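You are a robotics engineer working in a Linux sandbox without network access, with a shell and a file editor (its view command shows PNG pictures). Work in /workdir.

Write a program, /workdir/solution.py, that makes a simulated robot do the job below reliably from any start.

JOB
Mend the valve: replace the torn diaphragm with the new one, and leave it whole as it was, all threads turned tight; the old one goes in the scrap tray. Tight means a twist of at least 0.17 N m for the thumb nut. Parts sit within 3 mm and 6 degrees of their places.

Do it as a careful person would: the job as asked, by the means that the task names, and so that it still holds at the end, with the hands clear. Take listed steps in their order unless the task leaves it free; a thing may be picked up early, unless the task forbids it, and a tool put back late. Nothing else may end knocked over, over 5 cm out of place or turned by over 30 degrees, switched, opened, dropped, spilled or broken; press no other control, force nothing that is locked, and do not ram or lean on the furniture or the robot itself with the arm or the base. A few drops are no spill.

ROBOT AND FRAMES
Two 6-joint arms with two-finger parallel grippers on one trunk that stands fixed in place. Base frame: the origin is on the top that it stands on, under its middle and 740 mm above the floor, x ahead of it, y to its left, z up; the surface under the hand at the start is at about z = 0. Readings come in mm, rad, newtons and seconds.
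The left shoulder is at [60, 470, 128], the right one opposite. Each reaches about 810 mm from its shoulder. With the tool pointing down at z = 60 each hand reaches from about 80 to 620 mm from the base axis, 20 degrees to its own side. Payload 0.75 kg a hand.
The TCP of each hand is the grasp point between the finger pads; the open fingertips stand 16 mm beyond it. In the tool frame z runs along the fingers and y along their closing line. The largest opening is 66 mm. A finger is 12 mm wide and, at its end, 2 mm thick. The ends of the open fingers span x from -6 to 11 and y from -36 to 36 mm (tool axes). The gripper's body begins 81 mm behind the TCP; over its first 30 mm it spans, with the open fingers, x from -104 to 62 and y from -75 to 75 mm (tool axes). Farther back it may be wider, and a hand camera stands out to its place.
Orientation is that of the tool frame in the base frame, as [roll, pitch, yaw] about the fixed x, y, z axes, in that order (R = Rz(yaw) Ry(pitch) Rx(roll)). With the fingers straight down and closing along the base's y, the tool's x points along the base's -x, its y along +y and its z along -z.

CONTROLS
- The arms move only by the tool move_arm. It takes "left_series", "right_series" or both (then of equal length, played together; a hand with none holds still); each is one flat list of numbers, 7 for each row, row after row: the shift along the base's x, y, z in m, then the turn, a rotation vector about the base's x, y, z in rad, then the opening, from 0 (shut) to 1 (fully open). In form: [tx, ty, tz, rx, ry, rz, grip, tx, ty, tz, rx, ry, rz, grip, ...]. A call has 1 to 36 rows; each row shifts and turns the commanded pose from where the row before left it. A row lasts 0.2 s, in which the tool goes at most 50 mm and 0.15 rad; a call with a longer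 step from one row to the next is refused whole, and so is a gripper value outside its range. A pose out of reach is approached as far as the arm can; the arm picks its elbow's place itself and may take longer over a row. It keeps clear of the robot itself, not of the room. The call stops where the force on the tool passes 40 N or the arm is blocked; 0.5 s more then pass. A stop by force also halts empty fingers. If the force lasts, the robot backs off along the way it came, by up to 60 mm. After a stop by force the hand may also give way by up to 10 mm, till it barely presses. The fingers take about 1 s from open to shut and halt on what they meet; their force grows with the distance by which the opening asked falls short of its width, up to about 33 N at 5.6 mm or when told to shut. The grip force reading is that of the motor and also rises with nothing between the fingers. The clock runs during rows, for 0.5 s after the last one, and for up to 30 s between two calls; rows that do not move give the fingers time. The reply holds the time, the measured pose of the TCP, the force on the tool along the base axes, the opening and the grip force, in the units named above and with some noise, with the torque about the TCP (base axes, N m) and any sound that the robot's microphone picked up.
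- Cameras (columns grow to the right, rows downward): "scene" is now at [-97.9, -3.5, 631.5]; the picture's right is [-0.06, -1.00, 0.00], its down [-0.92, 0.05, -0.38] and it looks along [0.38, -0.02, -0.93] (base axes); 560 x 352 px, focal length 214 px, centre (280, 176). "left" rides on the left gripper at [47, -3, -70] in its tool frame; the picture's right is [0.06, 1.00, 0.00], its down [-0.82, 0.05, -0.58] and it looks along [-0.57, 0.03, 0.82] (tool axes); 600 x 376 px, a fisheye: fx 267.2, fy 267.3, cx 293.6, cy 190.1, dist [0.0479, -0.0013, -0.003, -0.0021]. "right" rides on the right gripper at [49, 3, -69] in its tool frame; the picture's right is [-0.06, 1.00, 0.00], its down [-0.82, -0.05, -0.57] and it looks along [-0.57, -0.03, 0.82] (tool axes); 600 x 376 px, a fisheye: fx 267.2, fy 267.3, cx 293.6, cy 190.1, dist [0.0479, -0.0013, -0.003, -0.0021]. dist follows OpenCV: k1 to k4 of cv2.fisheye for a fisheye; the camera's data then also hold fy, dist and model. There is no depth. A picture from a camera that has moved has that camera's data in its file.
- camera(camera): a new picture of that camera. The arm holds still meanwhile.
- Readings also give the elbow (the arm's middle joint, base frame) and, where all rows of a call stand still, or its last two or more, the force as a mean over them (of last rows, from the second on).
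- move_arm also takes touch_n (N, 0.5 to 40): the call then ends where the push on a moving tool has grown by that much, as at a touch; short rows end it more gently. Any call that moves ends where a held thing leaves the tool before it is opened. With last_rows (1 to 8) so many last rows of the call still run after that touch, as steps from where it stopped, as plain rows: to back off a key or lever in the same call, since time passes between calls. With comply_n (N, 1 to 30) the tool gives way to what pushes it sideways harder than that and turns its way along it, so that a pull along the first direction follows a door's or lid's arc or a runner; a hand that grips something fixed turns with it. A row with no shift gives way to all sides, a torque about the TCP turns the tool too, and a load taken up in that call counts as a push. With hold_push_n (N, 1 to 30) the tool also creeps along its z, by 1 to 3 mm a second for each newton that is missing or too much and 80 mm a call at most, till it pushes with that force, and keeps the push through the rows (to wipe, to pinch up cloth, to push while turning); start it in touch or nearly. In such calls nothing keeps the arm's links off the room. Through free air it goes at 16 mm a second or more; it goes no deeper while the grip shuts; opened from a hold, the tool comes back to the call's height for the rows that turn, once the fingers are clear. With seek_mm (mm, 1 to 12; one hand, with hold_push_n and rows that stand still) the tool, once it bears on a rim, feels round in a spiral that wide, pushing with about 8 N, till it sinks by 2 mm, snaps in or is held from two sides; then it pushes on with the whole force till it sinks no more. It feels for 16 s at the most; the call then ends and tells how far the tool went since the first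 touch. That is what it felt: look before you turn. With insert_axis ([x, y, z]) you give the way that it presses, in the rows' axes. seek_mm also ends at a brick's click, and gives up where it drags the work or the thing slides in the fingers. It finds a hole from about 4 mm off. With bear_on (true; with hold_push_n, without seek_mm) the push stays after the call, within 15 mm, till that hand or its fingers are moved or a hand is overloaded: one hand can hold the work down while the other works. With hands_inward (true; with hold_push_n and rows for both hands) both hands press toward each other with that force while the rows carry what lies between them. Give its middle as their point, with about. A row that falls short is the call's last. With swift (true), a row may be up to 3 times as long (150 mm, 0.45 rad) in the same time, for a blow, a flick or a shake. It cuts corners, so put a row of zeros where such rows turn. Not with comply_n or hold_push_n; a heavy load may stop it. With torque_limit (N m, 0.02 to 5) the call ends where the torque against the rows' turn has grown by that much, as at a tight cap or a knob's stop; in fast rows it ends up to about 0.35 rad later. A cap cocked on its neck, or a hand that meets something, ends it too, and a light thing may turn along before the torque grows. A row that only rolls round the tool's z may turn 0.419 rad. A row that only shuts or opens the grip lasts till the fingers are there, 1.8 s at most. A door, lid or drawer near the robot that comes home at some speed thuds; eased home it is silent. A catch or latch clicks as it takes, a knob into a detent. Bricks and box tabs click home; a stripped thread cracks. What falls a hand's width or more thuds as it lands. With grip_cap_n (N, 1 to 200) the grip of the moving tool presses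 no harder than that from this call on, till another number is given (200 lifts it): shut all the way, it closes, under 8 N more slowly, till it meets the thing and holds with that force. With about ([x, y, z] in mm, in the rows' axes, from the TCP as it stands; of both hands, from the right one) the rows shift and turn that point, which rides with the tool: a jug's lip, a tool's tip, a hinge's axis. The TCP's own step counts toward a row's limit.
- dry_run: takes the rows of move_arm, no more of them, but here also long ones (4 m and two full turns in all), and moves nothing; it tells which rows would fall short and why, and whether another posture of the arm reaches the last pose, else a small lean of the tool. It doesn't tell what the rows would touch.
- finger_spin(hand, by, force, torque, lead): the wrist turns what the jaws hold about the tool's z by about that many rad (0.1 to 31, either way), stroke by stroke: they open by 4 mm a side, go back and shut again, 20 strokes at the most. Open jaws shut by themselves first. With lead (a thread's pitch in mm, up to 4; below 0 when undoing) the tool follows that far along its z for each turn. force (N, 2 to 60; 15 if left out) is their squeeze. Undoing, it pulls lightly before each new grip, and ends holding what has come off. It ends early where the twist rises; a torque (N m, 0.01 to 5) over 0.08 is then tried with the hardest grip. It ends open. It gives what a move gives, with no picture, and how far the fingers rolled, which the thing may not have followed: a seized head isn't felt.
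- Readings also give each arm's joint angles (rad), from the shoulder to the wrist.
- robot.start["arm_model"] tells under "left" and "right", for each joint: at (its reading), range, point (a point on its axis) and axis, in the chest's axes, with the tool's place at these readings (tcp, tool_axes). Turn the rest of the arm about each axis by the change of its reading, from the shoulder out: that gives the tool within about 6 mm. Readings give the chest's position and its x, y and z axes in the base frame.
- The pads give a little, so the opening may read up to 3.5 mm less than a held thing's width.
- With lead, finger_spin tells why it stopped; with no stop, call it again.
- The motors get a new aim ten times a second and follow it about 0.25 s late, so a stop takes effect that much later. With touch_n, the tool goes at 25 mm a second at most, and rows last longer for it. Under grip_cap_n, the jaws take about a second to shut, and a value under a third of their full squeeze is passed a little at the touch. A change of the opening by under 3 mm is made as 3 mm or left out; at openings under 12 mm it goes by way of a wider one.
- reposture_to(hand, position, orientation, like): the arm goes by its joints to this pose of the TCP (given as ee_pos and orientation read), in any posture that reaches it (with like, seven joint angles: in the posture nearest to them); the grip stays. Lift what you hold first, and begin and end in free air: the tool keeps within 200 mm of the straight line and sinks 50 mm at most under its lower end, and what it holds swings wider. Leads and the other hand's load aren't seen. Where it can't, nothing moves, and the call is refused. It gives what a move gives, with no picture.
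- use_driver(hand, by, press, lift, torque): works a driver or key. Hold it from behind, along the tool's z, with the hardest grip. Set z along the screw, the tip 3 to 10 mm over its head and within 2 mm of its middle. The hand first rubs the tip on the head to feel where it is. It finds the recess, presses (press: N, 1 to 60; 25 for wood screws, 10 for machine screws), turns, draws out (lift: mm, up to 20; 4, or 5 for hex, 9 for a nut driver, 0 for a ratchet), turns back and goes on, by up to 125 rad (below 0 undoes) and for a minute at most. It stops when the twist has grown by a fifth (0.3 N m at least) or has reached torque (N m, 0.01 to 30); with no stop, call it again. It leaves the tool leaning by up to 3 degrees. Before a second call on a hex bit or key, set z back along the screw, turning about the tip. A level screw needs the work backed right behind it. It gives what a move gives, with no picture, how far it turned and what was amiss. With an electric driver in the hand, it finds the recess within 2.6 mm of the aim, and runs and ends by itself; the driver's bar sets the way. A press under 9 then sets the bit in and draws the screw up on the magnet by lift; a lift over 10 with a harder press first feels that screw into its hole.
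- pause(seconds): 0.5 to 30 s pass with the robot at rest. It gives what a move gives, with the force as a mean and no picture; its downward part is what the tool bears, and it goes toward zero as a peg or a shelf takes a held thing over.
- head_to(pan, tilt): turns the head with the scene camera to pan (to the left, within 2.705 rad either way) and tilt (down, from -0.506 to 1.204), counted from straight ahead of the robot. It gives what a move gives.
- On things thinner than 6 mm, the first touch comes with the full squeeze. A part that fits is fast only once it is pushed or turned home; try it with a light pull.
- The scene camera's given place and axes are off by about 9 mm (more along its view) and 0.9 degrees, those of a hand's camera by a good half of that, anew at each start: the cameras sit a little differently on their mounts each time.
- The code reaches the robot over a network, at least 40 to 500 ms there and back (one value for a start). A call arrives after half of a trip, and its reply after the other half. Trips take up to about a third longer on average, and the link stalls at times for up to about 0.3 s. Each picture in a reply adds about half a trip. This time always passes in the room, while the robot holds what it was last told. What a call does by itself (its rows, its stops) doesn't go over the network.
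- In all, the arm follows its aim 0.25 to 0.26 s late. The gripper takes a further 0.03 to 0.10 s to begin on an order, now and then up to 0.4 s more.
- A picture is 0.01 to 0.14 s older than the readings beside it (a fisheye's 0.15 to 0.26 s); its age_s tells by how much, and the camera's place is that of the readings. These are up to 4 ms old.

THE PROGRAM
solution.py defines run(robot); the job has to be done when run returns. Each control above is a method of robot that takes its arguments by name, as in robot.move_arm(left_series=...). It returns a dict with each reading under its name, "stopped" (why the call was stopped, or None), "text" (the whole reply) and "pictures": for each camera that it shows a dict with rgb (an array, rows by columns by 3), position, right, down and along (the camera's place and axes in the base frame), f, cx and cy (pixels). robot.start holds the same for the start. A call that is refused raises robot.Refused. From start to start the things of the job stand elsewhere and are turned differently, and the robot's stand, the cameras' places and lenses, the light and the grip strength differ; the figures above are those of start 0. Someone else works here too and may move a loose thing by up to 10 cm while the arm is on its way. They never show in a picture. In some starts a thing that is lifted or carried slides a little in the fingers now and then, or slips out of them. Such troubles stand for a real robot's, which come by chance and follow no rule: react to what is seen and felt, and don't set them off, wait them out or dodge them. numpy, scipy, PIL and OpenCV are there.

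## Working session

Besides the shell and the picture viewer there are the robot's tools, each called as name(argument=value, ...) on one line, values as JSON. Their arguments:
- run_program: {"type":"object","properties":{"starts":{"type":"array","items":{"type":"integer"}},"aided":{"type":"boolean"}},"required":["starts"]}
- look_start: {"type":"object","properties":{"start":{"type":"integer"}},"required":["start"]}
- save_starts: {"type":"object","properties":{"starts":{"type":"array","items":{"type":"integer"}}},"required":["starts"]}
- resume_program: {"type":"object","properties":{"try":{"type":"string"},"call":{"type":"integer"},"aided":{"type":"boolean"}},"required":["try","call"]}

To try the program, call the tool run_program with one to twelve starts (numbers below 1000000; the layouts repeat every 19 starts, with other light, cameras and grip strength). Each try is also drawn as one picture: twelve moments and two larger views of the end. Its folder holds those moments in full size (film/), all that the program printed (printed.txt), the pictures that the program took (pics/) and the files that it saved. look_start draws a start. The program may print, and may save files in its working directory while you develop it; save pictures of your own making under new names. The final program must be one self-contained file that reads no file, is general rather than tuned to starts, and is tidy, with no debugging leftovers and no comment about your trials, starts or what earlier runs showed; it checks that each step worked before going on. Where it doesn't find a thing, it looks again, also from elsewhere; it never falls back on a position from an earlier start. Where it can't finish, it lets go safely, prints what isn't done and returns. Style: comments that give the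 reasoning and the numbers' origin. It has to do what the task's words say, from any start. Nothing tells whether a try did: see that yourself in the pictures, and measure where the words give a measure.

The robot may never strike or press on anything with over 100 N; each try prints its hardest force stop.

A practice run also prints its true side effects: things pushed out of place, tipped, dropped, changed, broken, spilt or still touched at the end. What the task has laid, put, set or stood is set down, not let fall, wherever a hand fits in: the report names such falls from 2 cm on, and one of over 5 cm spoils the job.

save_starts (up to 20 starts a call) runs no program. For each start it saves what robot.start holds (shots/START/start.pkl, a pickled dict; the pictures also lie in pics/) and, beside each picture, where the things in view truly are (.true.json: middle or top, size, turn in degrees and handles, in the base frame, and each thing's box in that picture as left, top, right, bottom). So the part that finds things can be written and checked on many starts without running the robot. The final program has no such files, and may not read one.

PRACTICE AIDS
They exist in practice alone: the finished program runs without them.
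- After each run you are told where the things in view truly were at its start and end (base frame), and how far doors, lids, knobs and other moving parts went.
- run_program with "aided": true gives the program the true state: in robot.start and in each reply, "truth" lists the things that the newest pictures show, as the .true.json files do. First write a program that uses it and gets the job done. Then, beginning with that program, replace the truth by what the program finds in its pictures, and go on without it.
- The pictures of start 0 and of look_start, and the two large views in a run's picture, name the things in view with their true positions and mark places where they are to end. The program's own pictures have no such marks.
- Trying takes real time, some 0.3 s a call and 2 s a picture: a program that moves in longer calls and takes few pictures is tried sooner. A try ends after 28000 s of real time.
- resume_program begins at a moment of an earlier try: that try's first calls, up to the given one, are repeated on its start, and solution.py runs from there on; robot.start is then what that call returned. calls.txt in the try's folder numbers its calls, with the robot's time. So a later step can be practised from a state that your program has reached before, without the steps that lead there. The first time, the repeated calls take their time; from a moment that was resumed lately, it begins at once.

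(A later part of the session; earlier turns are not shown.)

```bash
cd /workdir/dev; cat src/50_bench.py
```

```text
# ------------------------------------------------------------------- bench

# The hand behind the fingers, in the tool frame: rail, housing, camera and wrist.
HAND = [block((-30, 30), (-75, 75), (-111, -81)), block((-104, 62), (-40, 40), (-150, -90)),
        block((25, 76), (-25, 25), (-120, -55)), block((-35, 35), (-35, 35), (-235, -111))]
FOREARM = block((-LIMB, 0), (-35, 35), (-30, 30))
TOP = block((-1000, 1000), (-1000, 1000), (-100, 0))
OVERSIZE = 1.5  # two solids together are about this much larger than life
PINCH = np.array([3.3, 0, 13.5])  # the pads meet at their ends; this is the middle of that patch in the tool frame
PAD_GIVE = 1.35  # the opening reads this much less than what is held
PLAY = 12.0  # the fingers open by this much more than what they go around
ROOMY = 3000  # a tool pose costs less than this if nothing but the top under the part is within some 10 mm
BERTH = 25.0  # the room that a travelling hand leaves to the robot's fixed parts
ROUND = np.arange(0, 360, 15) * DEG
COMPASS = np.c_[np.cos(ROUND), np.sin(ROUND), 0 * ROUND][::3]
CELL = 5
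GRID = np.stack(np.meshgrid(np.arange(-180, 640, CELL), np.arange(-600, 600, CELL), 0), -1)[:, :, 0]  # within reach


class Thing:
    def __init__(self, shape, place, landmark=False):
        self.shape, self.place, self.seat = shape, place, place
        self.landmark = landmark  # it is part of the valve now, and so helps to tell where the valve is
        self.lost = False

    @property
    def seated(self):
        return not self.lost and norm((self.place - self.seat)[:3, 3]) < 9

    @property
    def grip(self):
        """The height and width at which it is taken."""
        if issubclass(self.shape, NewDiaphragm) and tilt_of(self.place) > 100 * DEG:  # only its rim is on offer
            return self.shape.middle, 57.3
        if self.shape is Nut and tilt_of(self.place) > 100 * DEG:  # leaning fingertips need 6 mm under the grip
            return Nut.height / 2, Nut.width
        return self.shape.grip_height, self.shape.width

    def widths_in(self, hold):
        """The least and the most that it may measure between the pads; taken askew, it turns as they shut."""
        if abs(hold[1, 2]) < 0.2:
            return self.grip[1], self.grip[1]
        return min(self.shape.width, self.shape.height), np.hypot(self.shape.width, self.shape.height)

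    def opening_for(self, hold):
        return min(self.widths_in(hold)[1] + PLAY, WIDEST)

    def fits_hand(self, hold):
        """Whether the open hand gets into this hold without meeting another part of the thing."""
        hand = [(np.eye(4), solid) for solid in HAND + finger_solids(round(self.opening_for(hold)))]
        return gaps_between(hand, [(hold, solid) for solid in self.shape.solids]).min() > -OVERSIZE

    def lose(self):
        self.place, self.lost, self.landmark = upright(*self.place[:2, 3], 0, yaw_of(self.place)), True, False

    def found_at(self, place):
        """Note its place, with no tilt if it about stands, and if it is round, with its y axis level."""
        if self.shape is Spring and tilt_of(place) > 100 * DEG:  # its ends are alike
            place = upturned(Spring, place)
        if tilt_of(place) < 4 * DEG:
            place = upright(*place[:3, 3], yaw_of(place))
        if self.shape.period or tilt_of(place) < 4 * DEG:
            place = same_way(place, self.place, self.shape.period)
        else:
            place = pose(place[:3, 3]) @ tipped(np.arctan2(place[1, 2], place[0, 2]), tilt_of(place))
        self.place, self.lost = place, False


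def in_fingers(grip_height, lean=0.0):
    """Where a part is in the tool frame when it is gripped with the fingers at this angle to its axis."""
    return inv(pointing_down((0, 0, grip_height), 0, lean) @ pose(-PINCH))


def leaning(thing, leans):
    """For each of these angles, the two holds that have the fingers at it."""
    return [[in_fingers(thing.grip[0], angle) for angle in {lean, -lean}] for lean in leans]


def askew(thing, leans):
    """For each of these leans of the hand, the holds that take a small part by its middle, any way round."""
    middle = apply(thing.place, (0, 0, thing.shape.height / 2))
    return [[inv(pointing_down(middle, yaw, lean) @ pose(-PINCH)) @ thing.place for yaw in ROUND] for lean in leans]


def upturned(shape, place):
    return place @ pose((0, 0, shape.height), (0, np.pi, 0))


def same_way(place, like, period):
    """The place, turned about its own axis by whole periods till it is nearest to another."""
    other = inv(place) @ like
    turn = np.arctan2(other[1, 0] - other[0, 1], other[0, 0] + other[1, 1]) if period else yaw_of(other)
    return place @ upright(0, 0, 0, turn - wrap(turn, period) if period else turn)


class Bench:
    """What stands where, and how to see it and get to it. The valve as first seen fixes the frame."""

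    def __init__(self, robot):
        self.robot = robot
        self.arms = [Arm(robot, "left"), Arm(robot, "right")]
        self.things = []
        self.stand = self.add(Stand, np.eye(4))
        self.body = None
        self.leaflet = self.add(Leaflet, np.eye(4))
        self.leaflet.lose()
        self.leaflet_share = 0.45  # of its best sighting so far; other straight borders get up to 0.4
        self.head_error = 0.0  # by how much the scene camera's given place is too high
        self.bare = np.zeros(GRID.shape[:2], np.uint8)  # where the bench's top has been seen
        self.working = None  # the arm that is away from its rest
        self.misses = []  # the tool poses that have been tried in vain since the last good grip

    def add(self, shape, place, landmark=False):
        self.things.append(Thing(shape, place, landmark))
        return self.things[-1]

    def nearest_arm(self, point):
        return min(self.arms, key=lambda arm: norm(arm.shoulder - point))

    # Getting about

    def obstacles(self, ignored=()):
        """The solids of the bench's top and of the things on it, each with its place."""
        return [(np.eye(4), TOP)] + [(thing.place, solid) for thing in self.things for solid in thing.shape.solids
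                                     if thing not in ignored and not thing.lost]

    @staticmethod
    def gaps(arm, tool, opening, obstacles, with_load=True):
        """The gaps around the hand, its load and the forearm at this pose."""
        own = [(tool, solid) for solid in HAND + finger_solids(round(opening))]
        if arm.load and with_load:
            own += [(tool @ arm.hold, solid) for solid in arm.load.shape.solids]
        return np.r_[gaps_between(own, obstacles), gaps_between([(arm.forearm(tool), FOREARM)], obstacles)]

    def best_tool(self, arm, thing, place, hold, turns=ROUND, rise=55, spare=0):
        """Of the tool poses that hold the thing at this place, turned any of these ways, the roomiest.

        Gives its cost too, which is infinite if none will do.
        """
        best, least, obstacles = None, np.inf, self.obstacles([thing])
        sunk = max(-corners_of(thing.shape, place)[:, 2].min(), 0)  # the bench is as far off as what lies on it
        for turn in turns:
            tool = place @ upright(0, 0, 0, turn) @ inv(hold)
            cost = 20 * abs(arm.heading(tool) - arm.bearing(tool[:3, 3])) + 3000 * abs(tool[2, 1])  # level jaws
            for miss in self.misses:  # what has failed is likely to fail again within some 40 mm and 30 degrees
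                cost += 2 * ROOMY * np.exp(-(norm(between(miss, tool) / (40, 40, 40, 0.5, 0.5, 0.5)) ** 2))
            if cost < least and arm.reaches(tool, spare) and arm.reaches(raised(tool, rise), spare):
                gaps = self.gaps(arm, raised(tool, sunk), thing.opening_for(hold), obstacles, with_load=False)
                cost += (np.maximum(25 - gaps, 0) ** 2).sum() + 20 * (np.maximum(6 - gaps, 0) ** 2).sum()
                if gaps.min() > -OVERSIZE and cost < least:
                    best, least = tool, cost
        return best, least

    def berth(self, arm, tool):
        """The gap to the robot's own fixed parts."""
        stand = [(self.stand.place, solid) for solid in Stand.solids]
        return self.gaps(arm, tool, max(arm.opening, arm.width), stand).min()

    def is_clear(self, arm, start, end):
        """Whether the straight way keeps 12 mm from things, and from the robot its berth or what its ends do."""
        path, obstacles = arm.path(start, end, 20), self.obstacles([self.stand, arm.load])
        if any(self.gaps(arm, tool, max(arm.opening, arm.width), obstacles).min() < 12 for tool in path):
            return False
        berths = [self.berth(arm, tool) for tool in path]
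        return min(berths) > min(berths[0] - 5, berths[-1] - 5, BERTH)

    def crossing(self, arm, start, end):
        """The two poses at the lowest height at which the hand and its load get from one to the other, if any."""
        lowest = min(max(start[2, 3], end[2, 3]), 220)  # higher up, the wrist may not bend far enough
        if norm((end - start)[:2, 3]) > 30:  # over anything low that may have been moved into the way
            lowest = max(lowest, 35 + (arm.hold[2, 3] if arm.load else TIPS))
        for height in np.arange(lowest, 360, 10):
            ends = [arm.within_reach(at_height(tool, max(height, tool[2, 3]))) for tool in (start, end)]
            if self.is_clear(arm, *ends):
                climbs = [[self.berth(arm, tool) for tool in arm.path(foot, top, 30)]
                          for foot, top in zip((start, end), ends)]
                return ends if all(min(berths) > min(berths[0] - 5, -2) for berths in climbs) else None
        return None

    def route(self, arm, target):
        """Up, across and down.

        A load rises or sinks beside the higher end, so that it has little to fall. Near the mast,
        the hand has to move aside before it can turn or rise.
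        """
        def peril(poses):
            return sum(norm(between(a, b) * (1, 1, 1, 150, 150, 150)) * (a + b)[2, 3] ** 2
                       for a, b in zip(poses, poses[1:]))

        def is_free(tool):
            return arm.reaches(tool) and self.berth(arm, tool) > BERTH

        def consider(*stops):
            crossings = [self.crossing(arm, a, b) for a, b in zip(stops, stops[1:])]
            if all(crossings):
                stops = [*itertools.chain(*crossings), target]
                (barred if arm.is_barred(stops) else routes).append([here, *stops])

        here, routes, barred = arm.tool, [], []
        low, high = sorted((here, target), key=lambda tool: tool[2, 3])
        consider(here, target)
        if arm.load and (high - low)[2, 3] > 40:
            for aside, out in itertools.product((55, 85), COMPASS):
                top = pose((aside + arm.load.shape.radius) * out) @ high
                foot = at_height(top, low[2, 3])
                if (all(peril([low, foot, top, high]) < peril(route) for route in routes)
                        and is_free(top) and is_free(foot) and self.is_clear(arm, foot, top)):
                    consider(here, foot, target)
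        soaring = all(max(tool[2, 3] for tool in route) > max(high[2, 3], 150) + 60 for route in routes)
        for out in COMPASS if soaring else ():
            asides = [pose(120 * out) @ tool for tool in (here, target)]
            for stops in (asides[:1], asides[1:], asides):
                if all(map(is_free, stops)):
                    consider(here, *stops, target)
        TRACE("routes", len(routes), "BARRED" * bool(barred), len(barred))
        if not routes + barred:
            raise NoWay("there is no clear way for the hand")
        return min(routes or barred, key=peril)  # a barred one may fall short by a few mm only

    def follow(self, arm, stops):
        target, strayed = stops[-1], False
        TRACE("travel", arm.side, target[:3, 3], yaw_of(target) / DEG, "heights", [round(s[2, 3]) for s in stops])
        if stops[-2][2, 3] > target[2, 3] + 30:  # where the reach has drawn the hand in, the end is still upright
            stops.insert(-1, arm.within_reach(raised(target, 20)))
        for stop in stops:
            if strayed and not self.is_clear(arm, arm.tool, stop):
                break
            way = between(arm.tool, stop)
            if (abs(way) > 6 * FINE).any():
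                arm.go(stop, 30 if norm(way[:2]) > abs(way[2]) else 15)
            strayed = arm.fell_short and norm((arm.tool - stop)[:3, 3]) > 25
        if strayed:
            raise NoWay(f"the {arm.side} arm cannot go that way")

    def travel(self, arm, target):
        if self.working not in (None, arm):
            self.rest(self.working)
        self.working = arm
        arm.recall(arm.posture(target))
        try:
            self.follow(arm, self.route(arm, target)[1:])
        except NoWay:
            self.misses.append(target)
            raise

    def rest(self, arm):
        self.travel(arm, pointing_down((arm.shoulder[0] + 220, arm.shoulder[1], 330), 0))
        self.working = None

    def free_spots(self, thing, footprint, near):
        """Points on the bare bench where a held thing could wait: first those with room all round, near ones first."""
        def cells(points, size=CELL):
            return cv2.convexHull((points[:, :2] / size).round().astype(np.int32))

        def on_bench(mask):
            return cv2.remap(mask.astype(np.uint8), view.pixels(GRID).astype(np.float32), None, cv2.INTER_NEAREST)

        # The arm and its load hide some of the bench, so what was bare before still is, unless a part shows there.
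        view = self.overview()
        parts = (np.max(view.classes[:WOOD], axis=0) > 0.5).astype(np.uint8)
        load = cv2.fillConvexPoly(0 * parts, cells(view.pixels(corners_of(thing.shape, thing.place)), 1), 1)
        self.bare |= on_bench(view.bare)
        bare = self.bare & on_bench(parts <= cv2.dilate(load, np.ones((13, 13), np.uint8)))
        bare[[0, -1]], bare[:, [0, -1]] = 0, 0
        for other in self.things:
            for solid in other.shape.solids if other is not thing else ():
                cv2.fillConvexPoly(bare, cells(apply(other.place, solid.corners) - GRID[0, 0]), 0)
        half = int(abs(footprint[:, :2]).max() / CELL) + 1
        stamp = cv2.fillConvexPoly(np.zeros((2 * half + 1, 2 * half + 1), np.uint8), cells(footprint) + half, 1)
        room = CELL * cv2.distanceTransform(cv2.erode(bare, stamp), cv2.DIST_L2, 5)[::4, ::4]
        for least, most in ((38, np.inf), (22, 38), (10, 22)):
            yield from sorted(GRID[::4, ::4][(least < room) & (room <= most)], key=lambda p: norm(p - near))[:80]

    # Looking

    def overview(self, pan=0.0, tilt=1.1):
        """A picture from the head. Each one renews the leaflet's place, as the arms have to keep clear of it."""
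        self.robot.head_to(pan=pan, tilt=tilt)
        view = View(self.robot.camera(camera="scene")["pictures"]["scene"])
        view.pose = raised(view.pose, -self.head_error)
        for place, share in leaflet_sightings(view)[:1]:
            TRACE("leaflet", (place @ pose((96.5, 0, 0)))[:3, 3], share)
            if share > min(self.leaflet_share, 0.85):
                self.leaflet.place, self.leaflet.lost = upright(*place[:2, 3], 0, yaw_of(place)), False
                self.leaflet_share = share
        return view

    def overviews(self):
        """Pictures from the head, with the arms out of the way: straight ahead first, then from elsewhere."""
        if self.working:
            self.rest(self.working)
        yield self.overview()
        for pan, tilt in ((0.6, 1.0), (-0.6, 1.0), (0, 0.8), (0, 1.2)):
            yield self.overview(pan, tilt)

    def views_from(self, arm, tools):
        """Hand camera pictures from those of these poses that the hand can get to."""
        for tool in tools:
            try:
                self.travel(arm, tool)
            except NoWay:
                continue
            yield self.look(arm)

    def views_over(self, arm, point, distance=200):
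        """Hand camera pictures of a point from three sides."""
        for yaw in arm.bearing(point) + np.array([-55, 0, 55]) * DEG:
            # The fingers leave free what lies within 35 degrees of straight under the camera.
            back = 0.38 * distance - 20
            tool = pointing_down(point + (-back * np.cos(yaw), -back * np.sin(yaw), distance), yaw)
            for tool in [arm.within_reach(raised(tool, by)) for by in range(0, 250, 10)]:
                if (norm((tool[:3, 3] - arm.shoulder)[:2]) > 150 and self.berth(arm, tool) > 15
                        and self.is_clear(arm, tool, tool)):
                    yield from self.views_from(arm, [tool])
                    break

    def views_around(self, thing, point):
        """Close, slanting pictures of a point from up to three sides where nothing is in between."""
        arm, chosen = self.nearest_arm(point), []
        arm.opening, point = WIDEST, point + (0, 0, thing.shape.middle)
        for leans, farther, turn in itertools.product(((15,), (35, 0), (-30,)), (1, 1.4, 1.9), ROUND[::2]):
            for lean in leans:
                # The ray 25 degrees off the fingers' direction passes clear of their tips.
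                ray = farther * (130 + 1.2 * thing.shape.radius) * np.array([-0.42, 0, 0.91])
                tool = pointing_down(point, arm.bearing(point) + turn, lean * DEG) @ pose(-arm.mount[:3, 3] - ray)
                eye = apply(tool, arm.mount[:3, 3])
                side = (eye - point) / norm(ray)
                if (len(chosen) < 3 and all(norm(side - other) > 0.55 for other, _ in chosen) and arm.reaches(tool)
                        and self.first_met(eye, point[None])[0][0] > 0.93 and self.berth(arm, tool) > 15
                        and self.is_clear(arm, tool, raised(tool, 60))):
                    chosen.append((side, tool))
        return self.views_from(arm, sorted((tool for _, tool in chosen), key=arm.heading))

    def first_met(self, eye, points, swollen=None):
        """How far (0 to 1) each line from the eye to a point gets, and the shape that it ends on.

        The swollen shape counts as larger by the 1.5 % of its distance to which its place in a picture is known.
        """
        ways, shapes = [np.ones(len(points))], [None]
        for thing in self.things:
            back = inv(thing.place)
            margin = 0.015 * norm(apply(back, eye)) * (thing.shape is swollen)
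            for solid in () if thing.lost else thing.shape.solids:
                ways.append(solid.entry(apply(back, eye), apply(back, points), margin))
                shapes.append(thing.shape)
        return np.min(ways, 0), [shapes[index] for index in np.argmin(ways, 0)]

    def veil(self, view, sought):
        """Tell the view what may stand in front of the sought things."""
        back = inv(view.pose)
        view.hiding = view.fingers + [(back @ thing.place, solid) for thing in self.things
                                      if thing not in sought and not thing.lost for solid in thing.shape.solids]
        return view

    def look(self, arm):
        """A hand camera picture. If it shows enough of the valve, the arm learns from it where it is."""
        landmarks = [thing for thing in self.things if thing.landmark]
        view, here = self.veil(arm.look(), landmarks), self.body.place
        valve = Assembly([(thing.shape, inv(here) @ thing.place) for thing in landmarks])
        count = len(visible_outline(view, valve, here))
        if count > 85 and norm(view.pose[:3, 3] - here[:3, 3]) < 380:
            spread = np.array([2, 2, 2, 0.01, 0.01, 0.01]) * (1 if len(arm.fixes) > 2 else 3)
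            place, share = best_first(fit([view], valve, guess, spread)
                                      for guess in (here, search(view, valve, here, 12)))[0]
            TRACE("aim", arm.side, dg(between(arm.tool, here @ inv(place) @ arm.tool)), share, count)
            if share > 0.55:
                arm.learn(here @ inv(place) @ arm.tool)
                view.pose = arm.tool @ arm.mount
        if arm.load:
            self.check_hold(arm, view)
        KEEP("view", view.pose, arm.mount, arm.width, [(t.shape.__name__, t.place) for t in self.things])
        return view

    def check_hold(self, arm, view):
        """Measure how the load sits in the fingers: they centre it sideways, but it may slide or pivot."""
        outside, view.pose, view.hiding = view.pose, arm.mount, view.fingers
        shape, spread = arm.load.shape, (3, 1, 3, 0.02, 0.04, 0.02)
        if issubclass(shape, NewDiaphragm):  # all of it looks as squashed as the part between the pads
            shape = Assembly([(shape, np.diag([1, min((arm.width + PAD_GIVE) / arm.load.grip[1], 1), 1, 1]))])
        hold, share = fit([view], shape, arm.hold, spread)
        if share < 0.6:
            pivots = [0] if shape is Spring else np.arange(-0.6, 0.7, 0.2)  # a coil's vague outline fits at any
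            guesses = [pose(PINCH + (x, 0, z), (0, pivot, 0)) @ pose(-PINCH) @ arm.hold
                       for x in (-5, 0, 5) for z in (-5, 0, 5, 10) for pivot in pivots]
            fits = [fit([view], shape, guess, spread) for guess in guesses]
            hold, share = best_first([(hold, share + 0.25)] + fits)[0]
        TRACE("hold", arm.load.shape.name, dg(between(arm.hold, hold)), share, hold[:3, 3], TRUE(arm.load))
        if share >= 0.6:
            arm.hold = hold
        view.pose, arm.load.place = outside, arm.tool @ arm.hold

    def measure(self, view, thing, least_share=0.5):
        """Renew a thing's place from a picture, if it still lies about where and how it did."""
        shape = thing.shape
        in_recess = shape is NewDiaphragm and thing.seated  # which the body's solid does not have
        self.veil(view, [thing, self.body] if in_recess else [thing])
        yaws = np.arange(-12, 13, 4) * DEG if shape.period else (0.0,)
        spread = (6, 6, 0.5 if shape is Spring else 2, 0.02, 0.02, 0.1)  # a coil's size tells its distance badly
        place, share = best_first(fit([view], shape, guess, spread)
                                  for guess in (thing.place, search(view, shape, thing.place, 20, yaws)))[0]
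        TRACE("measure", shape.name, dg(between(thing.place, place)), share, place[:3, 3], TRUE(thing))
        found = share > least_share and abs((place - thing.place)[2, 3]) < 8
        if found:
            thing.found_at(place)
        return found

    def spot(self, view, thing):
        """Look anywhere in a picture for a thing that stands on the bench and has no like."""
        place = best_of(sightings(self.veil(view, [thing]), thing.shape, 8), 0.7)
        if place is not None:
            thing.found_at(at_height(place, 0))
            TRACE("spot", thing.shape.name, place[:3, 3])
        return place is not None

    # Searching for a part that has been dropped or moved

    def patches(self, view, thing):
        """Where patches of a thing's colour and size show, and how likely each is to be it (up to 1)."""
        shape, eye, found = thing.shape, view.pose[:3, 3], []
        view.hiding, mask = view.fingers, view.classes[shape.colour] > 0.5
        points = view.on_level(np.argwhere(mask)[:, ::-1], 0)
        ways, met = self.first_met(eye, points, shape)
        points = eye + ways[:, None] * (points - eye)
        behind = np.zeros((*mask.shape, 3))
        behind[mask] = points
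        # The leaflet's drawings, the other nuts and the solenoid's band have the parts' colours too.
        highest = np.array([{Leaflet: 5, shape: -np.inf}.get(other, 105) for other in met])
        mask[mask] = (points[:, 2] < highest) & view.clear(apply(inv(view.pose), points))
        rows, columns = np.indices(mask.shape)
        for blob in blobs(mask, 8)[:40]:
            point, (column, row) = np.median(behind[blob[:, 1], blob[:, 0]], axis=0), blob.mean(0)
            radii = np.hypot(columns - column, rows - row) * norm(point - eye) / view.focal[0] / shape.radius
            away = norm(point - thing.place[:3, 3])
            if away < 500:
                likeness = mask[radii < 0.9].mean() - mask[abs(radii - 1.75) < 0.25].mean()
                # The pipes' ribbed unions look like the spring, and nothing stays lying on them.
                on_pipe = Body.pipes.gap(apply(inv(self.body.place), [point])) < 3
                if likeness > 0.3:
                    found.append((point, likeness - away / 500 - 0.4 * on_pipe))
        return best_first(found)

    def may_lie(self, thing, place):
        """Whether a thing there would be in its seat, or would rest on something without being in it."""
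        if norm((place - thing.seat)[:3, 3]) < 25 and tilt_of(place) < 45 * DEG:
            return True
        solids = [(place, solid) for solid in thing.shape.solids]
        return abs(gaps_between(solids, self.obstacles([thing, self.stand])).min()) < 5.5

    def ways_to_lie(self, thing, views, point):
        """Each way in which the thing may lie near a point, and how well that fits the pictures."""
        shape = thing.shape
        seen = [(view, patch) for view in views for patch, _ in self.patches(view, thing)
                if norm(view.pixels(patch) - view.pixels(point)) < 80]
        seen = seen[:6] or [(view, point) for view in views]
        for view in views:
            self.veil(view, [thing])
        # Lying flat is the rule, so leaning on something has to fit distinctly better.
        for tilt, give, doubt in [(tilt * DEG, 0.002, 0) for tilt in shape.rests] + [(tilt, 0.3, 0.15)
                                                                                     for tilt in ROUND[1:12:2]]:
            spread, fits = (8, 8, 2 + 20 * give, give, give, 0.3), []
            for (view, patch), yaw in itertools.product(seen, ROUND[::2]):
                guess, ray = tipped(yaw, tilt) @ pose((0, 0, -shape.middle)), view.pose[:3, 3] - patch
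                guess = pose(patch - ray / ray[2] * corners_of(shape, guess)[:, 2].min()) @ guess
                fits.append(fit([view], shape, guess, spread, (12, 8, 5, 3)))
            for guess, _ in best_first(fits)[:8]:
                place = fit(views, shape, guess, spread)[0]
                if self.may_lie(thing, place):
                    # The arm's pose is good to a few mm only, so in the end each picture judges by itself.
                    shares = [max(fit([view], shape, near, (2, 2, 2, 0.01, 0.01, 0.02))[1]
                                  for near in (place, search(view, shape, place, 8))) for view in views]
                    yield place, (np.mean(shares) + np.median(shares)) / 2 - doubt

    def examine(self, thing, point):
        """Look closely at a point; if the thing is there, note how it lies."""
        views = list(self.views_around(thing, point))
        for other in self.things:  # its neighbours may have been knocked, and the fingers have to pass between
            loose = not (other.lost or other.seated or other in (thing, self.stand, self.leaflet))
            if loose and norm(other.place[:3, 3] - point) < other.shape.radius + thing.shape.radius + 40:
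                any(self.measure(view, other, 0.75) for view in views)
        fits = best_first(self.ways_to_lie(thing, views, point))
        TRACE("examine", thing.shape.name, point.round(), [(round(tilt_of(p) / DEG), round(s, 2)) for p, s in fits[:1] + [f for f in fits if abs(tilt_of(f[0]) - tilt_of(fits[0][0])) > 0.3][:1]])
        place = best_of(fits, 0.55)
        if place is not None:
            thing.found_at(place)
            TRACE("   is", thing.place[:3, 2], TRUE(thing))
        return place is not None

    def search_views(self, last):
        """Sets of pictures: with a hand from over a place, from the head, and with a hand from all round."""
        def from_over(point):
            arm = self.nearest_arm(point)
            arm.opening = WIDEST
            return self.views_over(arm, point)

        yield from_over(last)
        yield self.overviews()
        for out in SIDES:
            yield from_over(last + 130 * out)

    def find(self, thing):
        """Look for a lost part; after each set of pictures, examine the likeliest patches so far."""
        patches, examined = [], []
        for views in self.search_views(thing.place[:3, 3]):
            patches = best_first(patches + [patch for view in views for patch in self.patches(view, thing)])
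            for least in (-np.inf, 0.3, 0.5):
                point = best_of([new for new in patches if all(norm(new[0] - old) > 25 for old in examined)], least)
                if point is None:
                    break
                if self.examine(thing, point):
                    return
                examined.append(point)
        raise Trouble(f"the {thing.shape.name} is nowhere to be seen")
```

```bash
cd /workdir/dev; cat src/40_arm.py
```

```text
# -------------------------------------------------------------------- arms

JOINTS = [0, 1, 3, 4, 5, 6]  # the third of the seven readings is a fixed joint
# Friction, from creeping each joint to and fro (rad): how far the command must lead before the
# joint follows, and how far off it lands once it has broken loose.
SLACK = np.array([3, 10, 6, 4, 5, 3]) * 1e-3
SCATTER = np.array([1, 3, 1.6, 2.5, 2.5, 2]) * 1e-3
FRICTION = 7.0  # N, the most of it that shows in the force on a free hand
STILL = np.zeros(6)
UP = np.eye(6)[2]
FINE = np.array([0.5, 0.5, 1.2, 0.7 * DEG, 0.7 * DEG, 0.7 * DEG])
WRIST = (0, 0, -200)  # in the tool frame
LIMB = 303.0  # the length of the upper arm, and of the forearm
STRETCH = 2 * LIMB - 18  # from shoulder to wrist, with the elbow still a little bent
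MOST_LEAN = 42 * DEG  # at 50 degrees the hand's housing would be down at the fingertips' level
MOST_ROLL = 170 * DEG  # the last joint's stop comes at 175 degrees


class Arm:
    """One arm. Its poses are true ones: the readings plus the errors that its camera has shown."""

    def __init__(self, robot, side):
        self.robot, self.side, self.reading = robot, side, robot.start
        model = robot.start["arm_model"][side]
        chest = frame(robot.start["chest position"], np.array(robot.start["chest axes"]).T)
        self.zero = np.array(model["at"])[JOINTS]
        self.limits = np.array(model["range"])[JOINTS]
        self.points = apply(chest, model["point"])[JOINTS]
        axes = np.array(model["axis"])[JOINTS] @ chest[:3, :3].T
        self.axes = axes / norm(axes, axis=1, keepdims=True)
        self.zero_tool = chest @ frame(model["tcp"], np.array(model["tool_axes"]).T)
        self.shoulder = self.points[1]
        self.roll_sense = -np.sign(self.axes[5] @ self.zero_tool[:3, 2])  # the arms mirror each other
        self.given_mount = inv(self.read_pose()) @ View(robot.start["pictures"][side]).pose
        self.mount = self.given_mount
        self.fixes = []  # (joint readings, true tool pose) from each good look at the valve
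        self.joint_error = np.zeros(6)
        self.stand_error = np.zeros(6)
        self.local_error = np.zeros(6)  # what the nearest fix showed beyond these two
        self.opening = WIDEST
        self.load, self.hold = None, None  # the thing in the fingers, and its pose in the tool frame
        self.lead = np.zeros(6)  # where in its slack each joint's command is thought to be
        self.joints = self.zero
        # The robot starts commanded straight down and sags by under a degree from there.
        self.commanded_axis = np.array([0.0, 0.0, -1.0])
        self.note(robot.start)

    def read(self, name):
        return np.array(self.reading[f"{self.side}_{name}"], float)

    @property
    def width(self):
        return float(self.read("width"))

    @property
    def fell_short(self):
        return "out of reach" in self.reading.get("text", "")

    def read_pose(self):
        return pose(self.read("ee_pos"), Rotation.from_euler("xyz", self.read("orientation")).as_rotvec())

    def note(self, reply):
        self.reading = reply
        self.joints = self.solve(self.read_pose(), self.read("joint angles")[JOINTS])
        axis = self.read_pose()[:3, 2]
        if reply.get("stopped") or self.fell_short or norm(axis - self.commanded_axis) > 0.08:
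            self.commanded_axis, self.lead = axis, np.zeros(6)  # a stop makes the measured pose the commanded one
        return reply.get("stopped")

    def chain(self, joints):
        """The tool's pose and the Jacobian at these joint angles."""
        link, axes, points = np.eye(4), [], []
        for axis, point, angle in zip(self.axes, self.points, joints - self.zero):
            axes.append(link[:3, :3] @ axis)
            points.append(apply(link, point))
            link = link @ pose(point, axis * angle) @ pose(-point)
        tool = link @ self.zero_tool
        return tool, np.c_[np.cross(axes, tool[:3, 3] - points), axes].T

    def solve(self, target, joints):
        """The joint angles near these that give the pose, or come closest to it."""
        weight = np.array([1, 1, 1, 200, 200, 200])
        for _ in range(40):
            tool, jacobian = self.chain(joints)
            error, jacobian = between(tool, target) * weight, jacobian * weight[:, None]
            if norm(error) < 0.01:
                break
            step = np.linalg.solve(jacobian.T @ jacobian + 20 * np.eye(6), jacobian.T @ error)
            joints = joints + step / max(1, abs(step).max() / 0.4)
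        return joints

    def modelled(self, joints):
        return moved(self.chain(joints + self.joint_error)[0], self.stand_error)

    @property
    def tool(self):
        return moved(self.modelled(self.joints), self.local_error)

    def learn(self, true_tool):
        """Fit an offset of each joint and a shift of the stand to all the fixes so far."""
        self.fixes = [fix for fix in self.fixes if norm(fix[0] - self.joints) > 0.1] + [(self.joints, true_tool)]
        expected = np.array([0.03, 0.02, 0.02, 0.05, 0.05, 0.05, 15, 15, 5])
        noise = np.array([0.7, 0.7, 0.7, 0.005, 0.005, 0.005])
        for _ in range(2):
            errors = np.r_[self.joint_error, self.stand_error[:3]]
            slopes = [np.c_[self.chain(joints + self.joint_error)[1], np.eye(6, 3)] / noise[:, None]
                      for joints, _ in self.fixes]
            misfits = [between(self.modelled(joints), tool) / noise for joints, tool in self.fixes]
            errors += np.linalg.lstsq(np.vstack(slopes + [np.diag(1 / expected)]),
                                      np.concatenate(misfits + [-errors / expected]), rcond=None)[0]
            self.joint_error, self.stand_error = errors[:6], np.r_[errors[6:], 0, 0, 0]
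        self.recall(self.joints)

    def recall(self, joints):
        if self.fixes:
            joints, tool = min(self.fixes, key=lambda fix: norm((fix[0] - joints) * (3, 3, 3, 1, 1, 1)))
            self.local_error = between(self.modelled(joints), tool)

    def bearing(self, point):
        return np.arctan2(point[1] - self.shoulder[1], point[0] - self.shoulder[0])

    def heading(self, tool):
        """The tool's yaw, counted so that it is continuous over the wrist's range."""
        bearing = self.bearing(apply(tool, WRIST))
        return bearing + wrap(yaw_of(tool) - bearing)

    def posture(self, target):
        """The joint readings at which the tool would truly be at the target."""
        bearing = self.bearing(apply(target, WRIST))
        waist = self.zero[0] + self.axes[0, 2] * wrap(bearing - self.bearing(apply(self.zero_tool, WRIST)))
        roll = self.roll_sense * (self.heading(target) - bearing)
        target = moved(target, -self.stand_error - self.local_error)
        return self.solve(target, np.array([waist, 0.3, 1.3, 0, 1.4, roll])) - self.joint_error

    def forearm(self, tool):
        """The frame at the wrist whose x points away from the elbow."""
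        wrist = apply(tool, WRIST)
        arm = wrist - self.shoulder
        slope = np.arccos(min(norm(arm) / (2 * LIMB), 1)) - np.arctan2(arm[2], norm(arm[:2]))
        return pose(wrist) @ tipped(self.bearing(wrist), slope)

    def within_reach(self, target):
        """The pose, drawn in toward the shoulder as far as the arm's length needs."""
        arm = apply(target, WRIST) - self.shoulder - self.stand_error[:3]
        excess = 1 - np.sqrt(max(STRETCH ** 2 - arm[2] ** 2, 0)) / norm(arm[:2])
        return pose(-max(excess, 0) * arm * (1, 1, 0)) @ target

    def reaches(self, target, spare=0):
        arm = apply(target, WRIST) - self.shoulder - self.stand_error[:3]
        if norm(arm) > STRETCH - spare or norm(arm[:2]) < 170 or np.pi - tilt_of(target) > MOST_LEAN + 2 * DEG:
            return False
        joints = self.posture(target)  # a straight wrist would make the forearm whirl round
        return joints[4] > 0.35 and (abs(joints - self.limits.mean(1)) < np.ptp(self.limits, 1) / 2 - 0.2).all()

    def path(self, start, end, pace):
        """Poses along a straight line, pace mm and at most the allowed 0.15 rad apart.

        The fingers' direction takes the shortest way, so that the wrist stays within reach.
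        """
        swing = np.cross(start[:3, 2], end[:3, 2])
        swing *= np.arctan2(norm(swing), start[:3, 2] @ end[:3, 2]) / (norm(swing) + 1e-12)
        spin = self.heading(start) - self.heading(end)
        spin += wrap(yaw_of(inv(start) @ pose(turn=-swing) @ end) - spin)
        way = np.r_[(end - start)[:3, 3], swing]
        count = int(max(norm(way[:3]) / pace, (abs(spin) + norm(swing)) / 0.145)) + 1
        return [moved(start, way * k) @ upright(0, 0, 0, spin * k) for k in np.linspace(0, 1, count + 1)]

    def series(self, twists):
        rows = [np.r_[twist[:3] / 1000, twist[3:], self.opening / WIDEST] for twist in twists]
        return {f"{self.side}_series": np.concatenate(rows).tolist()}

    def is_barred(self, stops):
        """Whether the robot would halt on the way through these poses, so as not to meet itself."""
        stops, twists = [self.read_pose()] + [self.chain(self.posture(stop))[0] for stop in stops], []
        for start, end in zip(stops, stops[1:]):
            path = self.path(start, end, 150)
            path = path[:-1:len(path) // 4 + 1] + [end]  # a call takes 36 rows, which may be long ones here
            twists += [between(a, b) for a, b in zip(path, path[1:])]
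        try:
            return "robot's body" in self.robot.dry_run(**self.series(twists))["text"]
        except self.robot.Refused:
            return True

    def play(self, twists, **options):
        """One move_arm call with a row for each twist; gives the reason if it was stopped."""
        for twist in twists:
            self.commanded_axis = apply(pose(turn=twist[3:]), self.commanded_axis)
        try:
            stopped = self.note(self.robot.move_arm(**self.series(twists), **options))
        except self.robot.Refused as refusal:
            raise Trouble(f"a move was refused: {refusal}") from refusal
        if self.load:
            self.load.place = self.tool @ self.hold
            if self.width < 3 or "left the tool" in (stopped or ""):
                thing, self.load = self.load, None
                thing.lose()
                raise Trouble(f"the {thing.shape.name} slipped out of the fingers")
        return stopped

    def grip(self, opening):
        self.opening = opening
        self.play([STILL] * 2)
        return self.width

    def roll(self, angle, step=0.41, **options):
        """Let the fingers get to their opening, then turn the last joint alone, anticlockwise seen from above."""
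        count, before = int(abs(angle) / step) + 1, self.read_pose()
        stopped = self.play([STILL] + [np.r_[0, 0, 0, -self.commanded_axis * angle / count]] * count, **options)
        if self.opening and not stopped:  # a free hand that wobbles shows how far off the axis was
            wobble, chord = complex(*(self.read_pose() - before)[:2, 2]), 1 - np.exp(-1j * angle)
            off = wobble * chord.conjugate() / (abs(chord) ** 2 + 0.5)
            self.commanded_axis = self.commanded_axis + (off.real, off.imag, 0)
            self.commanded_axis /= norm(self.commanded_axis)
        return stopped

    def shift(self, change, pace):
        """Move the command by these joint angles, along a straight line, pace mm a row."""
        path = self.path(self.chain(self.joints)[0], self.chain(self.joints + change)[0], pace)
        twists = [between(a, b) for a, b in zip(path, path[1:])] + [STILL]  # pictures are 0.26 s old
        self.lead = np.clip(self.lead + change, -SLACK, SLACK)
        return any(self.play(twists[first:first + 36]) for first in range(0, len(twists), 36))

    def past_slack(self, change, chosen):
        return change + 0.7 * (np.sign(change) * SLACK - self.lead) * chosen

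    def go(self, target, pace=30):
        change = self.posture(target) - self.joints
        if self.shift(self.past_slack(change, abs(change) > SLACK), pace):
            raise Trouble(f"the {self.side} arm was stopped: {self.reading['stopped']}")

    def settle(self, target, tolerance=FINE, tries=12):
        """Nudge the tool onto the target, moving only those joints that help more than they scatter."""
        for attempt in range(tries + 1):
            error = between(self.tool, target) / tolerance
            if abs(error).max() < 1 or attempt == tries or (attempt and self.fell_short):
                break
            jacobian = self.chain(self.joints)[1] / tolerance[:, None]
            plans = []
            for chosen in np.array(list(itertools.product((False, True), repeat=6))[1:]):
                change = np.zeros(6)
                change[chosen] = np.linalg.lstsq(jacobian[:, chosen], error, rcond=None)[0]
                cost = ((error - jacobian @ change) ** 2).sum() + 0.5 * ((jacobian * SCATTER)[:, chosen] ** 2).sum()
                plans.append((cost, self.past_slack(change, chosen)))
            stopped = self.shift(min(plans, key=lambda plan: plan[0])[1], 10)
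            if stopped or norm(self.read("wrist_force")) > FRICTION + 5:  # the hand bears on something
                break
        TRACE("settle", attempt, dg(error * tolerance))
        return abs(error).max() < 1

    def lower(self, free, most):
        """Sink by most mm, or till something bears the hand once it has sunk by free mm.

        The shoulder is about level with the work, so turning it alone moves the fingers straight
        down, while the other joints stay stuck where they were settled.
        """
        top, force = self.tool[2, 3], min(self.read("wrist_force")[2], FRICTION)
        for _ in range(int(most / 2) + 10):
            sunk, push = top - self.tool[2, 3], self.read("wrist_force")[2] - force
            TRACE("  lower", sunk, push, self.tool[:2, 3])
            # Taking up the shoulder's friction reads as about 5 N.
            if sunk > most or push > (9 if sunk > free else 22):
                break
            if self.shift(np.eye(6)[1] * -2 / self.chain(self.joints)[1][2, 1], 10):
                break
        return top - self.tool[2, 3]

    def look(self):
        view = View(self.robot.camera(camera=self.side)["pictures"][self.side])
        view.pose = self.tool @ self.mount
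        view.fingers = view.hiding = [(inv(self.mount), solid) for solid in finger_solids(round(self.width))]
        return view
```

```bash
cd /workdir/dev; cat lib.py; cat dbg.py; cat x2.py; cat x4.py; grep -n "SIDES" src/*.py
```

```text
import glob,pickle,json,sys
for _f in sorted(glob.glob('/workdir/dev/'+__import__('os').environ.get('SRC','src')+'/*.py')): exec(compile(open(_f).read(),_f,'exec'))
np.set_printoptions(precision=2,suppress=True,linewidth=220)
def rd(r,side): return pose(r[side+'_ee_pos'],Rotation.from_euler('xyz',r[side+'_orientation']).as_rotvec())
def dg(t): return np.r_[t[:3],t[3:]/DEG]
def load(run):
    import os
    d=sorted(glob.glob(f'/workdir/runs/{run}*'))[0] if not os.path.isdir(f'/workdir/runs/{run}') else f'/workdir/runs/{run}'
    f=open(d+'/log.pkl','rb'); L=[]
    while True:
        try: L.append(pickle.load(f))
        except Exception: return L
        if isinstance(L[-1][-1],dict):
            for p in (L[-1][-1].get('pictures') or {}).values():
                if p['rgb'].ndim<3: p['rgb']=cv2.imdecode(p['rgb'],1)[...,::-1]
def TRACE(*a): pass
def br(x,g=0.7): return (255*(x/255.)**g).astype(np.uint8)
def grid(ims,cols,out='/workdir/m.png'):
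    ims=list(ims)
    while len(ims)%cols: ims.append(ims[0]*0)
    cv2.imwrite(out,np.vstack([np.hstack(ims[i:i+cols]) for i in range(0,len(ims),cols)])[...,::-1])
def dimfit(VS,make,g0,free=True,reaches=(4,3,2)):
    """make(g)->shape in world frame. linearised fit of dimensions and view poses"""
    names=list(g0); g=np.array([g0[n] for n in names],float); N=len(VS); K=len(g)
    for reach in reaches:
        sh=make(dict(zip(names,g))); alts=[make(dict(zip(names,g+1e-3*e))) for e in np.eye(K)]; Js=[];Es=[]
        for k,v in enumerate(VS):
            M=inv(v.pose); eye=v.pose[:3,3]; o=sh.outline(eye); seen=v.clear(apply(M,o[:,:3]))
            for s in sh.solids: seen&=np.isinf(s.entry(eye,o[:,:3],-.4))
            f,px,n=find_edges(v,o[seen],M,reach); idx=np.flatnonzero(seen)[f]
            r=lambda MM,oo:((v.project(apply(MM,oo[idx,:3]))-px)*n).sum(1)
            e=r(M,o); J=np.zeros((len(e),K+6*N))
            for j,a in enumerate(alts):
                oo=a.outline(eye)
                if len(oo)==len(o): J[:,j]=(r(M,oo)-e)*1e3
            if free:
                for j in range(6): J[:,K+6*k+j]=(r(M@moved(np.eye(4),np.eye(6)[j]*1e-5),o)-e)*1e5
            Js.append(J);Es.append(e)
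        J=np.vstack(Js);e=np.concatenate(Es);x=np.zeros(J.shape[1])
        for sc in (2,1,.5,.35,.35,.35):
            W=J.T/(1+((e+J@x)/sc)**2); x=-np.linalg.solve(W@J+1e-2*np.eye(len(x)),W@e)
        g+=x[:K]
        for k,v in enumerate(VS): v.pose=inv(inv(v.pose)@moved(np.eye(4),x[K+6*k:K+6*k+6]))
    print(dict(zip(names,g.round(2).tolist())),np.median(abs(e+J@x))); return dict(zip(names,g))
def draw(v,rgb,items,k=2,crop=None,rot=True):
    im=cv2.resize(br(rgb),None,fx=k,fy=k,interpolation=cv2.INTER_CUBIC)
    for shape,place in items:
        o=visible_outline(v,shape,place)
        if not len(o): continue
        M=inv(v.pose)@place; f,px,n=find_edges(v,o,M,2); p=v.project(apply(M,o[:,:3])); good=np.zeros(len(o),bool); good[f]=abs(((p[f]-px)*n).sum(1))<.9
        for a,b in zip(p,good): cv2.circle(im,tuple(int(x) for x in np.round((a+.5)*k-.5)),1,(0,255,255) if b else (255,0,255),-1)
    if rot: im=im[::-1,::-1]
    if crop: im=im[int(crop[1]*k):int(crop[3]*k),int(crop[0]*k):int(crop[2]*k)]
    return np.ascontiguousarray(im)
def KEEP(*a): pass
def TRUE(*a): return ''
def views(run,lo=0,hi=10**9):
    """hand views with pose: list of (call, View, rgb, things, truth)"""
    L=load(run); out=[]; last=None
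    for e in L:
        if e[1]=='camera' and e[2]['camera']!='scene': last=e
        if e[1]=='view' and lo<=e[0]<=hi:
            d=last[3]['pictures'][last[2]['camera']]; v=View(d); v.pose=e[2]; v.mount=e[3]; v.width=e[4]
            v.fingers=v.hiding=[(inv(e[3]),s) for s in finger_solids(round(e[4]))]
            out.append((e[0],v,d['rgb'],e[5],last[3].get('truth')))
    return out
def show(run,calls,names=None,k=2,crop=None,cols=3):
    ims=[]
    for n,v,rgb,th,tr in views(run):
        if n in calls: ims.append(draw(v,rgb,[(globals()[s],p) for s,p in th if names and s in names],k,crop))
    grid(ims,cols)
def offline(run,step):
    """a Job in the state at the beginning of a step, with no robot"""
    L=load(run); S=[e for e in L if e[1]=='state' and e[2]==step][0][3]
    class R: start=L[0][3]
    src=open('/workdir/dev/dbg.py').read(); exec(src[src.index('def thaw'):src.index('RESUME=')],globals())
    job=Job(R); thaw(job,S); return job
def why(job,arm,tool,opening,ignored=(),under=12):
    own=[('hand%d'%i,s) for i,s in enumerate(HAND)]+[('fing%d'%i,s) for i,s in enumerate(finger_solids(round(opening)))]; out=[]
    for t in job.things+[None]:
        if t in ignored: continue
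        for k,o in enumerate(t.shape.solids if t else [TOP]):
            th=t.place if t else np.eye(4)
            for n,s in own:
                g=max(o.gap(apply(inv(th)@tool,s.corners)),s.gap(apply(inv(tool)@th,o.corners)))
                if g<under: out.append((t.shape.__name__ if t else 'top',k,n,int(g)))
    return out
def at_call(run,step,call):
    job=offline(run,step); V=views(run,0,call)
    for t,(s,p) in zip(job.things,V[-1][3]): t.place=p
    return job,V
def wire(v,rgb,items,k=1):
    im=cv2.resize(br(rgb,.55),None,fx=k,fy=k,interpolation=cv2.INTER_CUBIC)
    for solids,place in items:
        for s in solids:
            P=apply(place,s.corners)
            for a in v.pixels(P): cv2.circle(im,tuple(int(x) for x in np.clip(a*k,-999,9999)),2,(0,255,255),-1)
    return np.ascontiguousarray(im[::-1,::-1] if v.dist is not None else im)
def cases():
    out=pickle.load(open('/workdir/dev/cases.pkl','rb'))
    for c in out:
        V=[]
        for p,e in c['views']:
            p['rgb']=cv2.imdecode(p['rgb'],1)[...,::-1]; v=View(p); v.pose=e[2]; v.rgb=p['rgb']; v.fingers=v.hiding=[(inv(e[3]),s) for s in finger_solids(round(e[4]))]; V.append(v)
        yield c,V
def state_at(run,step,call):
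    job,V=at_call(run,step,call); L=load(run); r=[e for e in L if e[0]<=call and e[1]=='move_arm'][-1][3]
    for a in job.arms: a.note(r); a.opening=a.width
    return job

# ---- development only
import pickle, sys, time
np.set_printoptions(precision=2,suppress=True,linewidth=220)
def dg(t): return np.r_[t[:3],t[3:]/DEG]
_tf=open('trace.txt','w'); _lf=open('log.pkl','wb'); _n=[0,0.0]
def TRACE(*a):
    print(f'[{_n[0]} {_n[1]:.0f}s]',*[round(float(x),3) if isinstance(x,(float,np.floating)) else x for x in a],file=_tf,flush=True)
def _small(r):
    if not isinstance(r,dict) or 'job' in r: return r
    r={k:v for k,v in r.items() if k!='text'}
    if r.get('pictures'): r['pictures']={c:{**d,'rgb':cv2.imencode('.jpg',d['rgb'][...,::-1],[cv2.IMWRITE_JPEG_QUALITY,96,cv2.IMWRITE_JPEG_SAMPLING_FACTOR,cv2.IMWRITE_JPEG_SAMPLING_FACTOR_444])[1]} for c,d in r['pictures'].items()}
    return r
def KEEP(*a):
    if _lf.tell()<38e6: pickle.dump((_n[0],)+tuple(map(_small,a)),_lf); _lf.flush()
class Spy:
    def __init__(s,r): s._r=r; s.start=r.start; s.Refused=r.Refused; s.truth=r.start.get('truth'); KEEP('start',{},r.start)
    def __getattr__(s,k):
        f=getattr(s._r,k)
        def g(**kw):
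            if _n[0]>MOST_CALLS: raise RuntimeError('too many calls')
            r=f(**kw); _n[0]+=1; _n[1]=r.get('t',_n[1]); KEEP(k,kw,r)
            if r.get('truth'): s.truth=r['truth']
            ex={a:b for a,b in r.items() if ('reach' in a or not a.startswith(('left','right','chest','head','stops so','stopped in'))) and a not in('text','t','truth','pictures','taken') and b}
            if ex: TRACE('   reply',k,ex)
            return r
        return g
_J=[None]
def TRUE(thing):
    job=_J[0]; T=job.robot.truth or []; off=job.__dict__.get('offset',np.zeros(3)); c=apply(thing.place,(0,0,thing.shape.height/2))+off
    T=[t for t in T if thing.shape.name in t['name'] and 'centre' in t]
    if not T: return ''
    t=min(T,key=lambda t:norm(t['centre']-c)); return f"TRUE {np.array(t['centre']).astype(int)} yaw {t['yaw']} tilt {t['tilt']} mine {c.round(1)}"
def freeze(job):
    ids={id(t):('T',i) for i,t in enumerate(job.things)}; ids.update({id(a):('A',i) for i,a in enumerate(job.arms)})
    def enc(v):
        if id(v) in ids: return ('@ref',)+ids[id(v)]
        if isinstance(v,type): return ('@cls',v.__name__)
        if isinstance(v,list): return [enc(x) for x in v]
        return v
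    d=lambda o:{k:enc(v) for k,v in o.__dict__.items() if k not in('robot','reading')}
    return dict(job=d(job),arms=[d(a) for a in job.arms],things=[d(t) for t in job.things])
def thaw(job,S):
    things=[Thing(None,None) for _ in S['things']]; arms=job.arms
    def dec(v):
        if isinstance(v,tuple) and len(v) and isinstance(v[0],str) and v[0]=='@ref': return (things if v[1]=='T' else arms)[v[2]]
        if isinstance(v,tuple) and len(v) and isinstance(v[0],str) and v[0]=='@cls': return globals()[v[1]]
        if isinstance(v,list): return [dec(x) for x in v]
        return v
    for o,d in zip([job]+arms+things,[S['job']]+S['arms']+S['things']): o.__dict__.update({k:dec(v) for k,v in d.items()})
    job.stand=things[0]
RESUME=None; MOST_CALLS=2400; OpenBody=Body
def devrun(robot,steps):
    if RESUME:
        fake=dict(position=[0,0,0],right=[1,0,0],down=[0,1,0],along=[0,0,1],f=1,cx=0,cy=0,rgb=np.full((40,40,3),99,np.uint8))
        robot.start['pictures']=dict(left=fake,right=fake)
    robot=Spy(robot); job=_J[0]=Job(robot); first=0
    if RESUME:
        import base64,zlib
        first,_n[0],S=pickle.loads(zlib.decompress(base64.b64decode(RESUME))); thaw(job,S)
    try:
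        for k in range(first,99):
            KEEP('state',k,freeze(job))
            if k==0:
                job.survey()
                if robot.start.get('truth'):
                    b=[t for t in robot.start['truth'] if 'bonnet' in t['name']][0]; job.offset=(b['centre']-job.body.place[:3,3])*(1,1,0); TRACE('offset',job.offset)
                continue
            S=steps(job)
            if k>len(S): break
            TRACE('=== STEP',k,S[k-1][0],'cpu',time.process_time()); job.persist(*S[k-1][1:])
        print('ALL DONE'); TRACE('=== END')
    except Exception as e:
        import traceback; TRACE(traceback.format_exc()); print('FAILED in step',k,repr(e))
        if not isinstance(e,Trouble): return
    job.withdraw()
def run(robot): devrun(robot,lambda job:job.steps())

# induced drops
_play=Arm.play; _rng=[None]; _pick={}; _left=[99]; PDROP=0.012
def play2(self,twists,**options):
    if _rng[0] is None: _rng[0]=np.random.default_rng(int(abs(self.given_mount[0,3])*1e4)+SEED)
    if self.load and not options:
        here=self.load.place[:3,3]; p0=_pick.setdefault(id(self.load),here)
        for i,t in enumerate(twists):
            here=here+t[:3]
            if norm(t[:3])>2.5 and norm(here-p0)>25 and _rng[0].random()<PDROP and _left[0]>0:
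                _left[0]-=1
                rows=[np.r_[u[:3]/1000,u[3:],0] for u in twists[:i+1]]; rows[-1][6]=min(1,(self.width+10)/WIDEST)
                for u in twists[:i+1]: self.commanded_axis = apply(pose(turn=u[3:]), self.commanded_axis)
                self.note(self.robot.move_arm(**{f"{self.side}_series": np.concatenate(rows).tolist()}))
                TRACE('INDUCED',self.load.shape.name,here)
                return _play(self,[np.r_[0,0,10,0,0,0]]*0+[STILL]*3)
    elif not self.load: _pick.clear()
    return _play(self,twists,**options)
Arm.play=play2; SEED=0
def run(robot): devrun(robot,lambda job:job.steps())
src/30_shapes.py:10:SIDES = np.array([(1, 0, 0), (0, 1, 0), (-1, 0, 0), (0, -1, 0)])
src/30_shapes.py:39:    for out in SIDES:
src/30_shapes.py:144:        for out in SIDES:
src/50_bench.py:497:        for out in SIDES:
```

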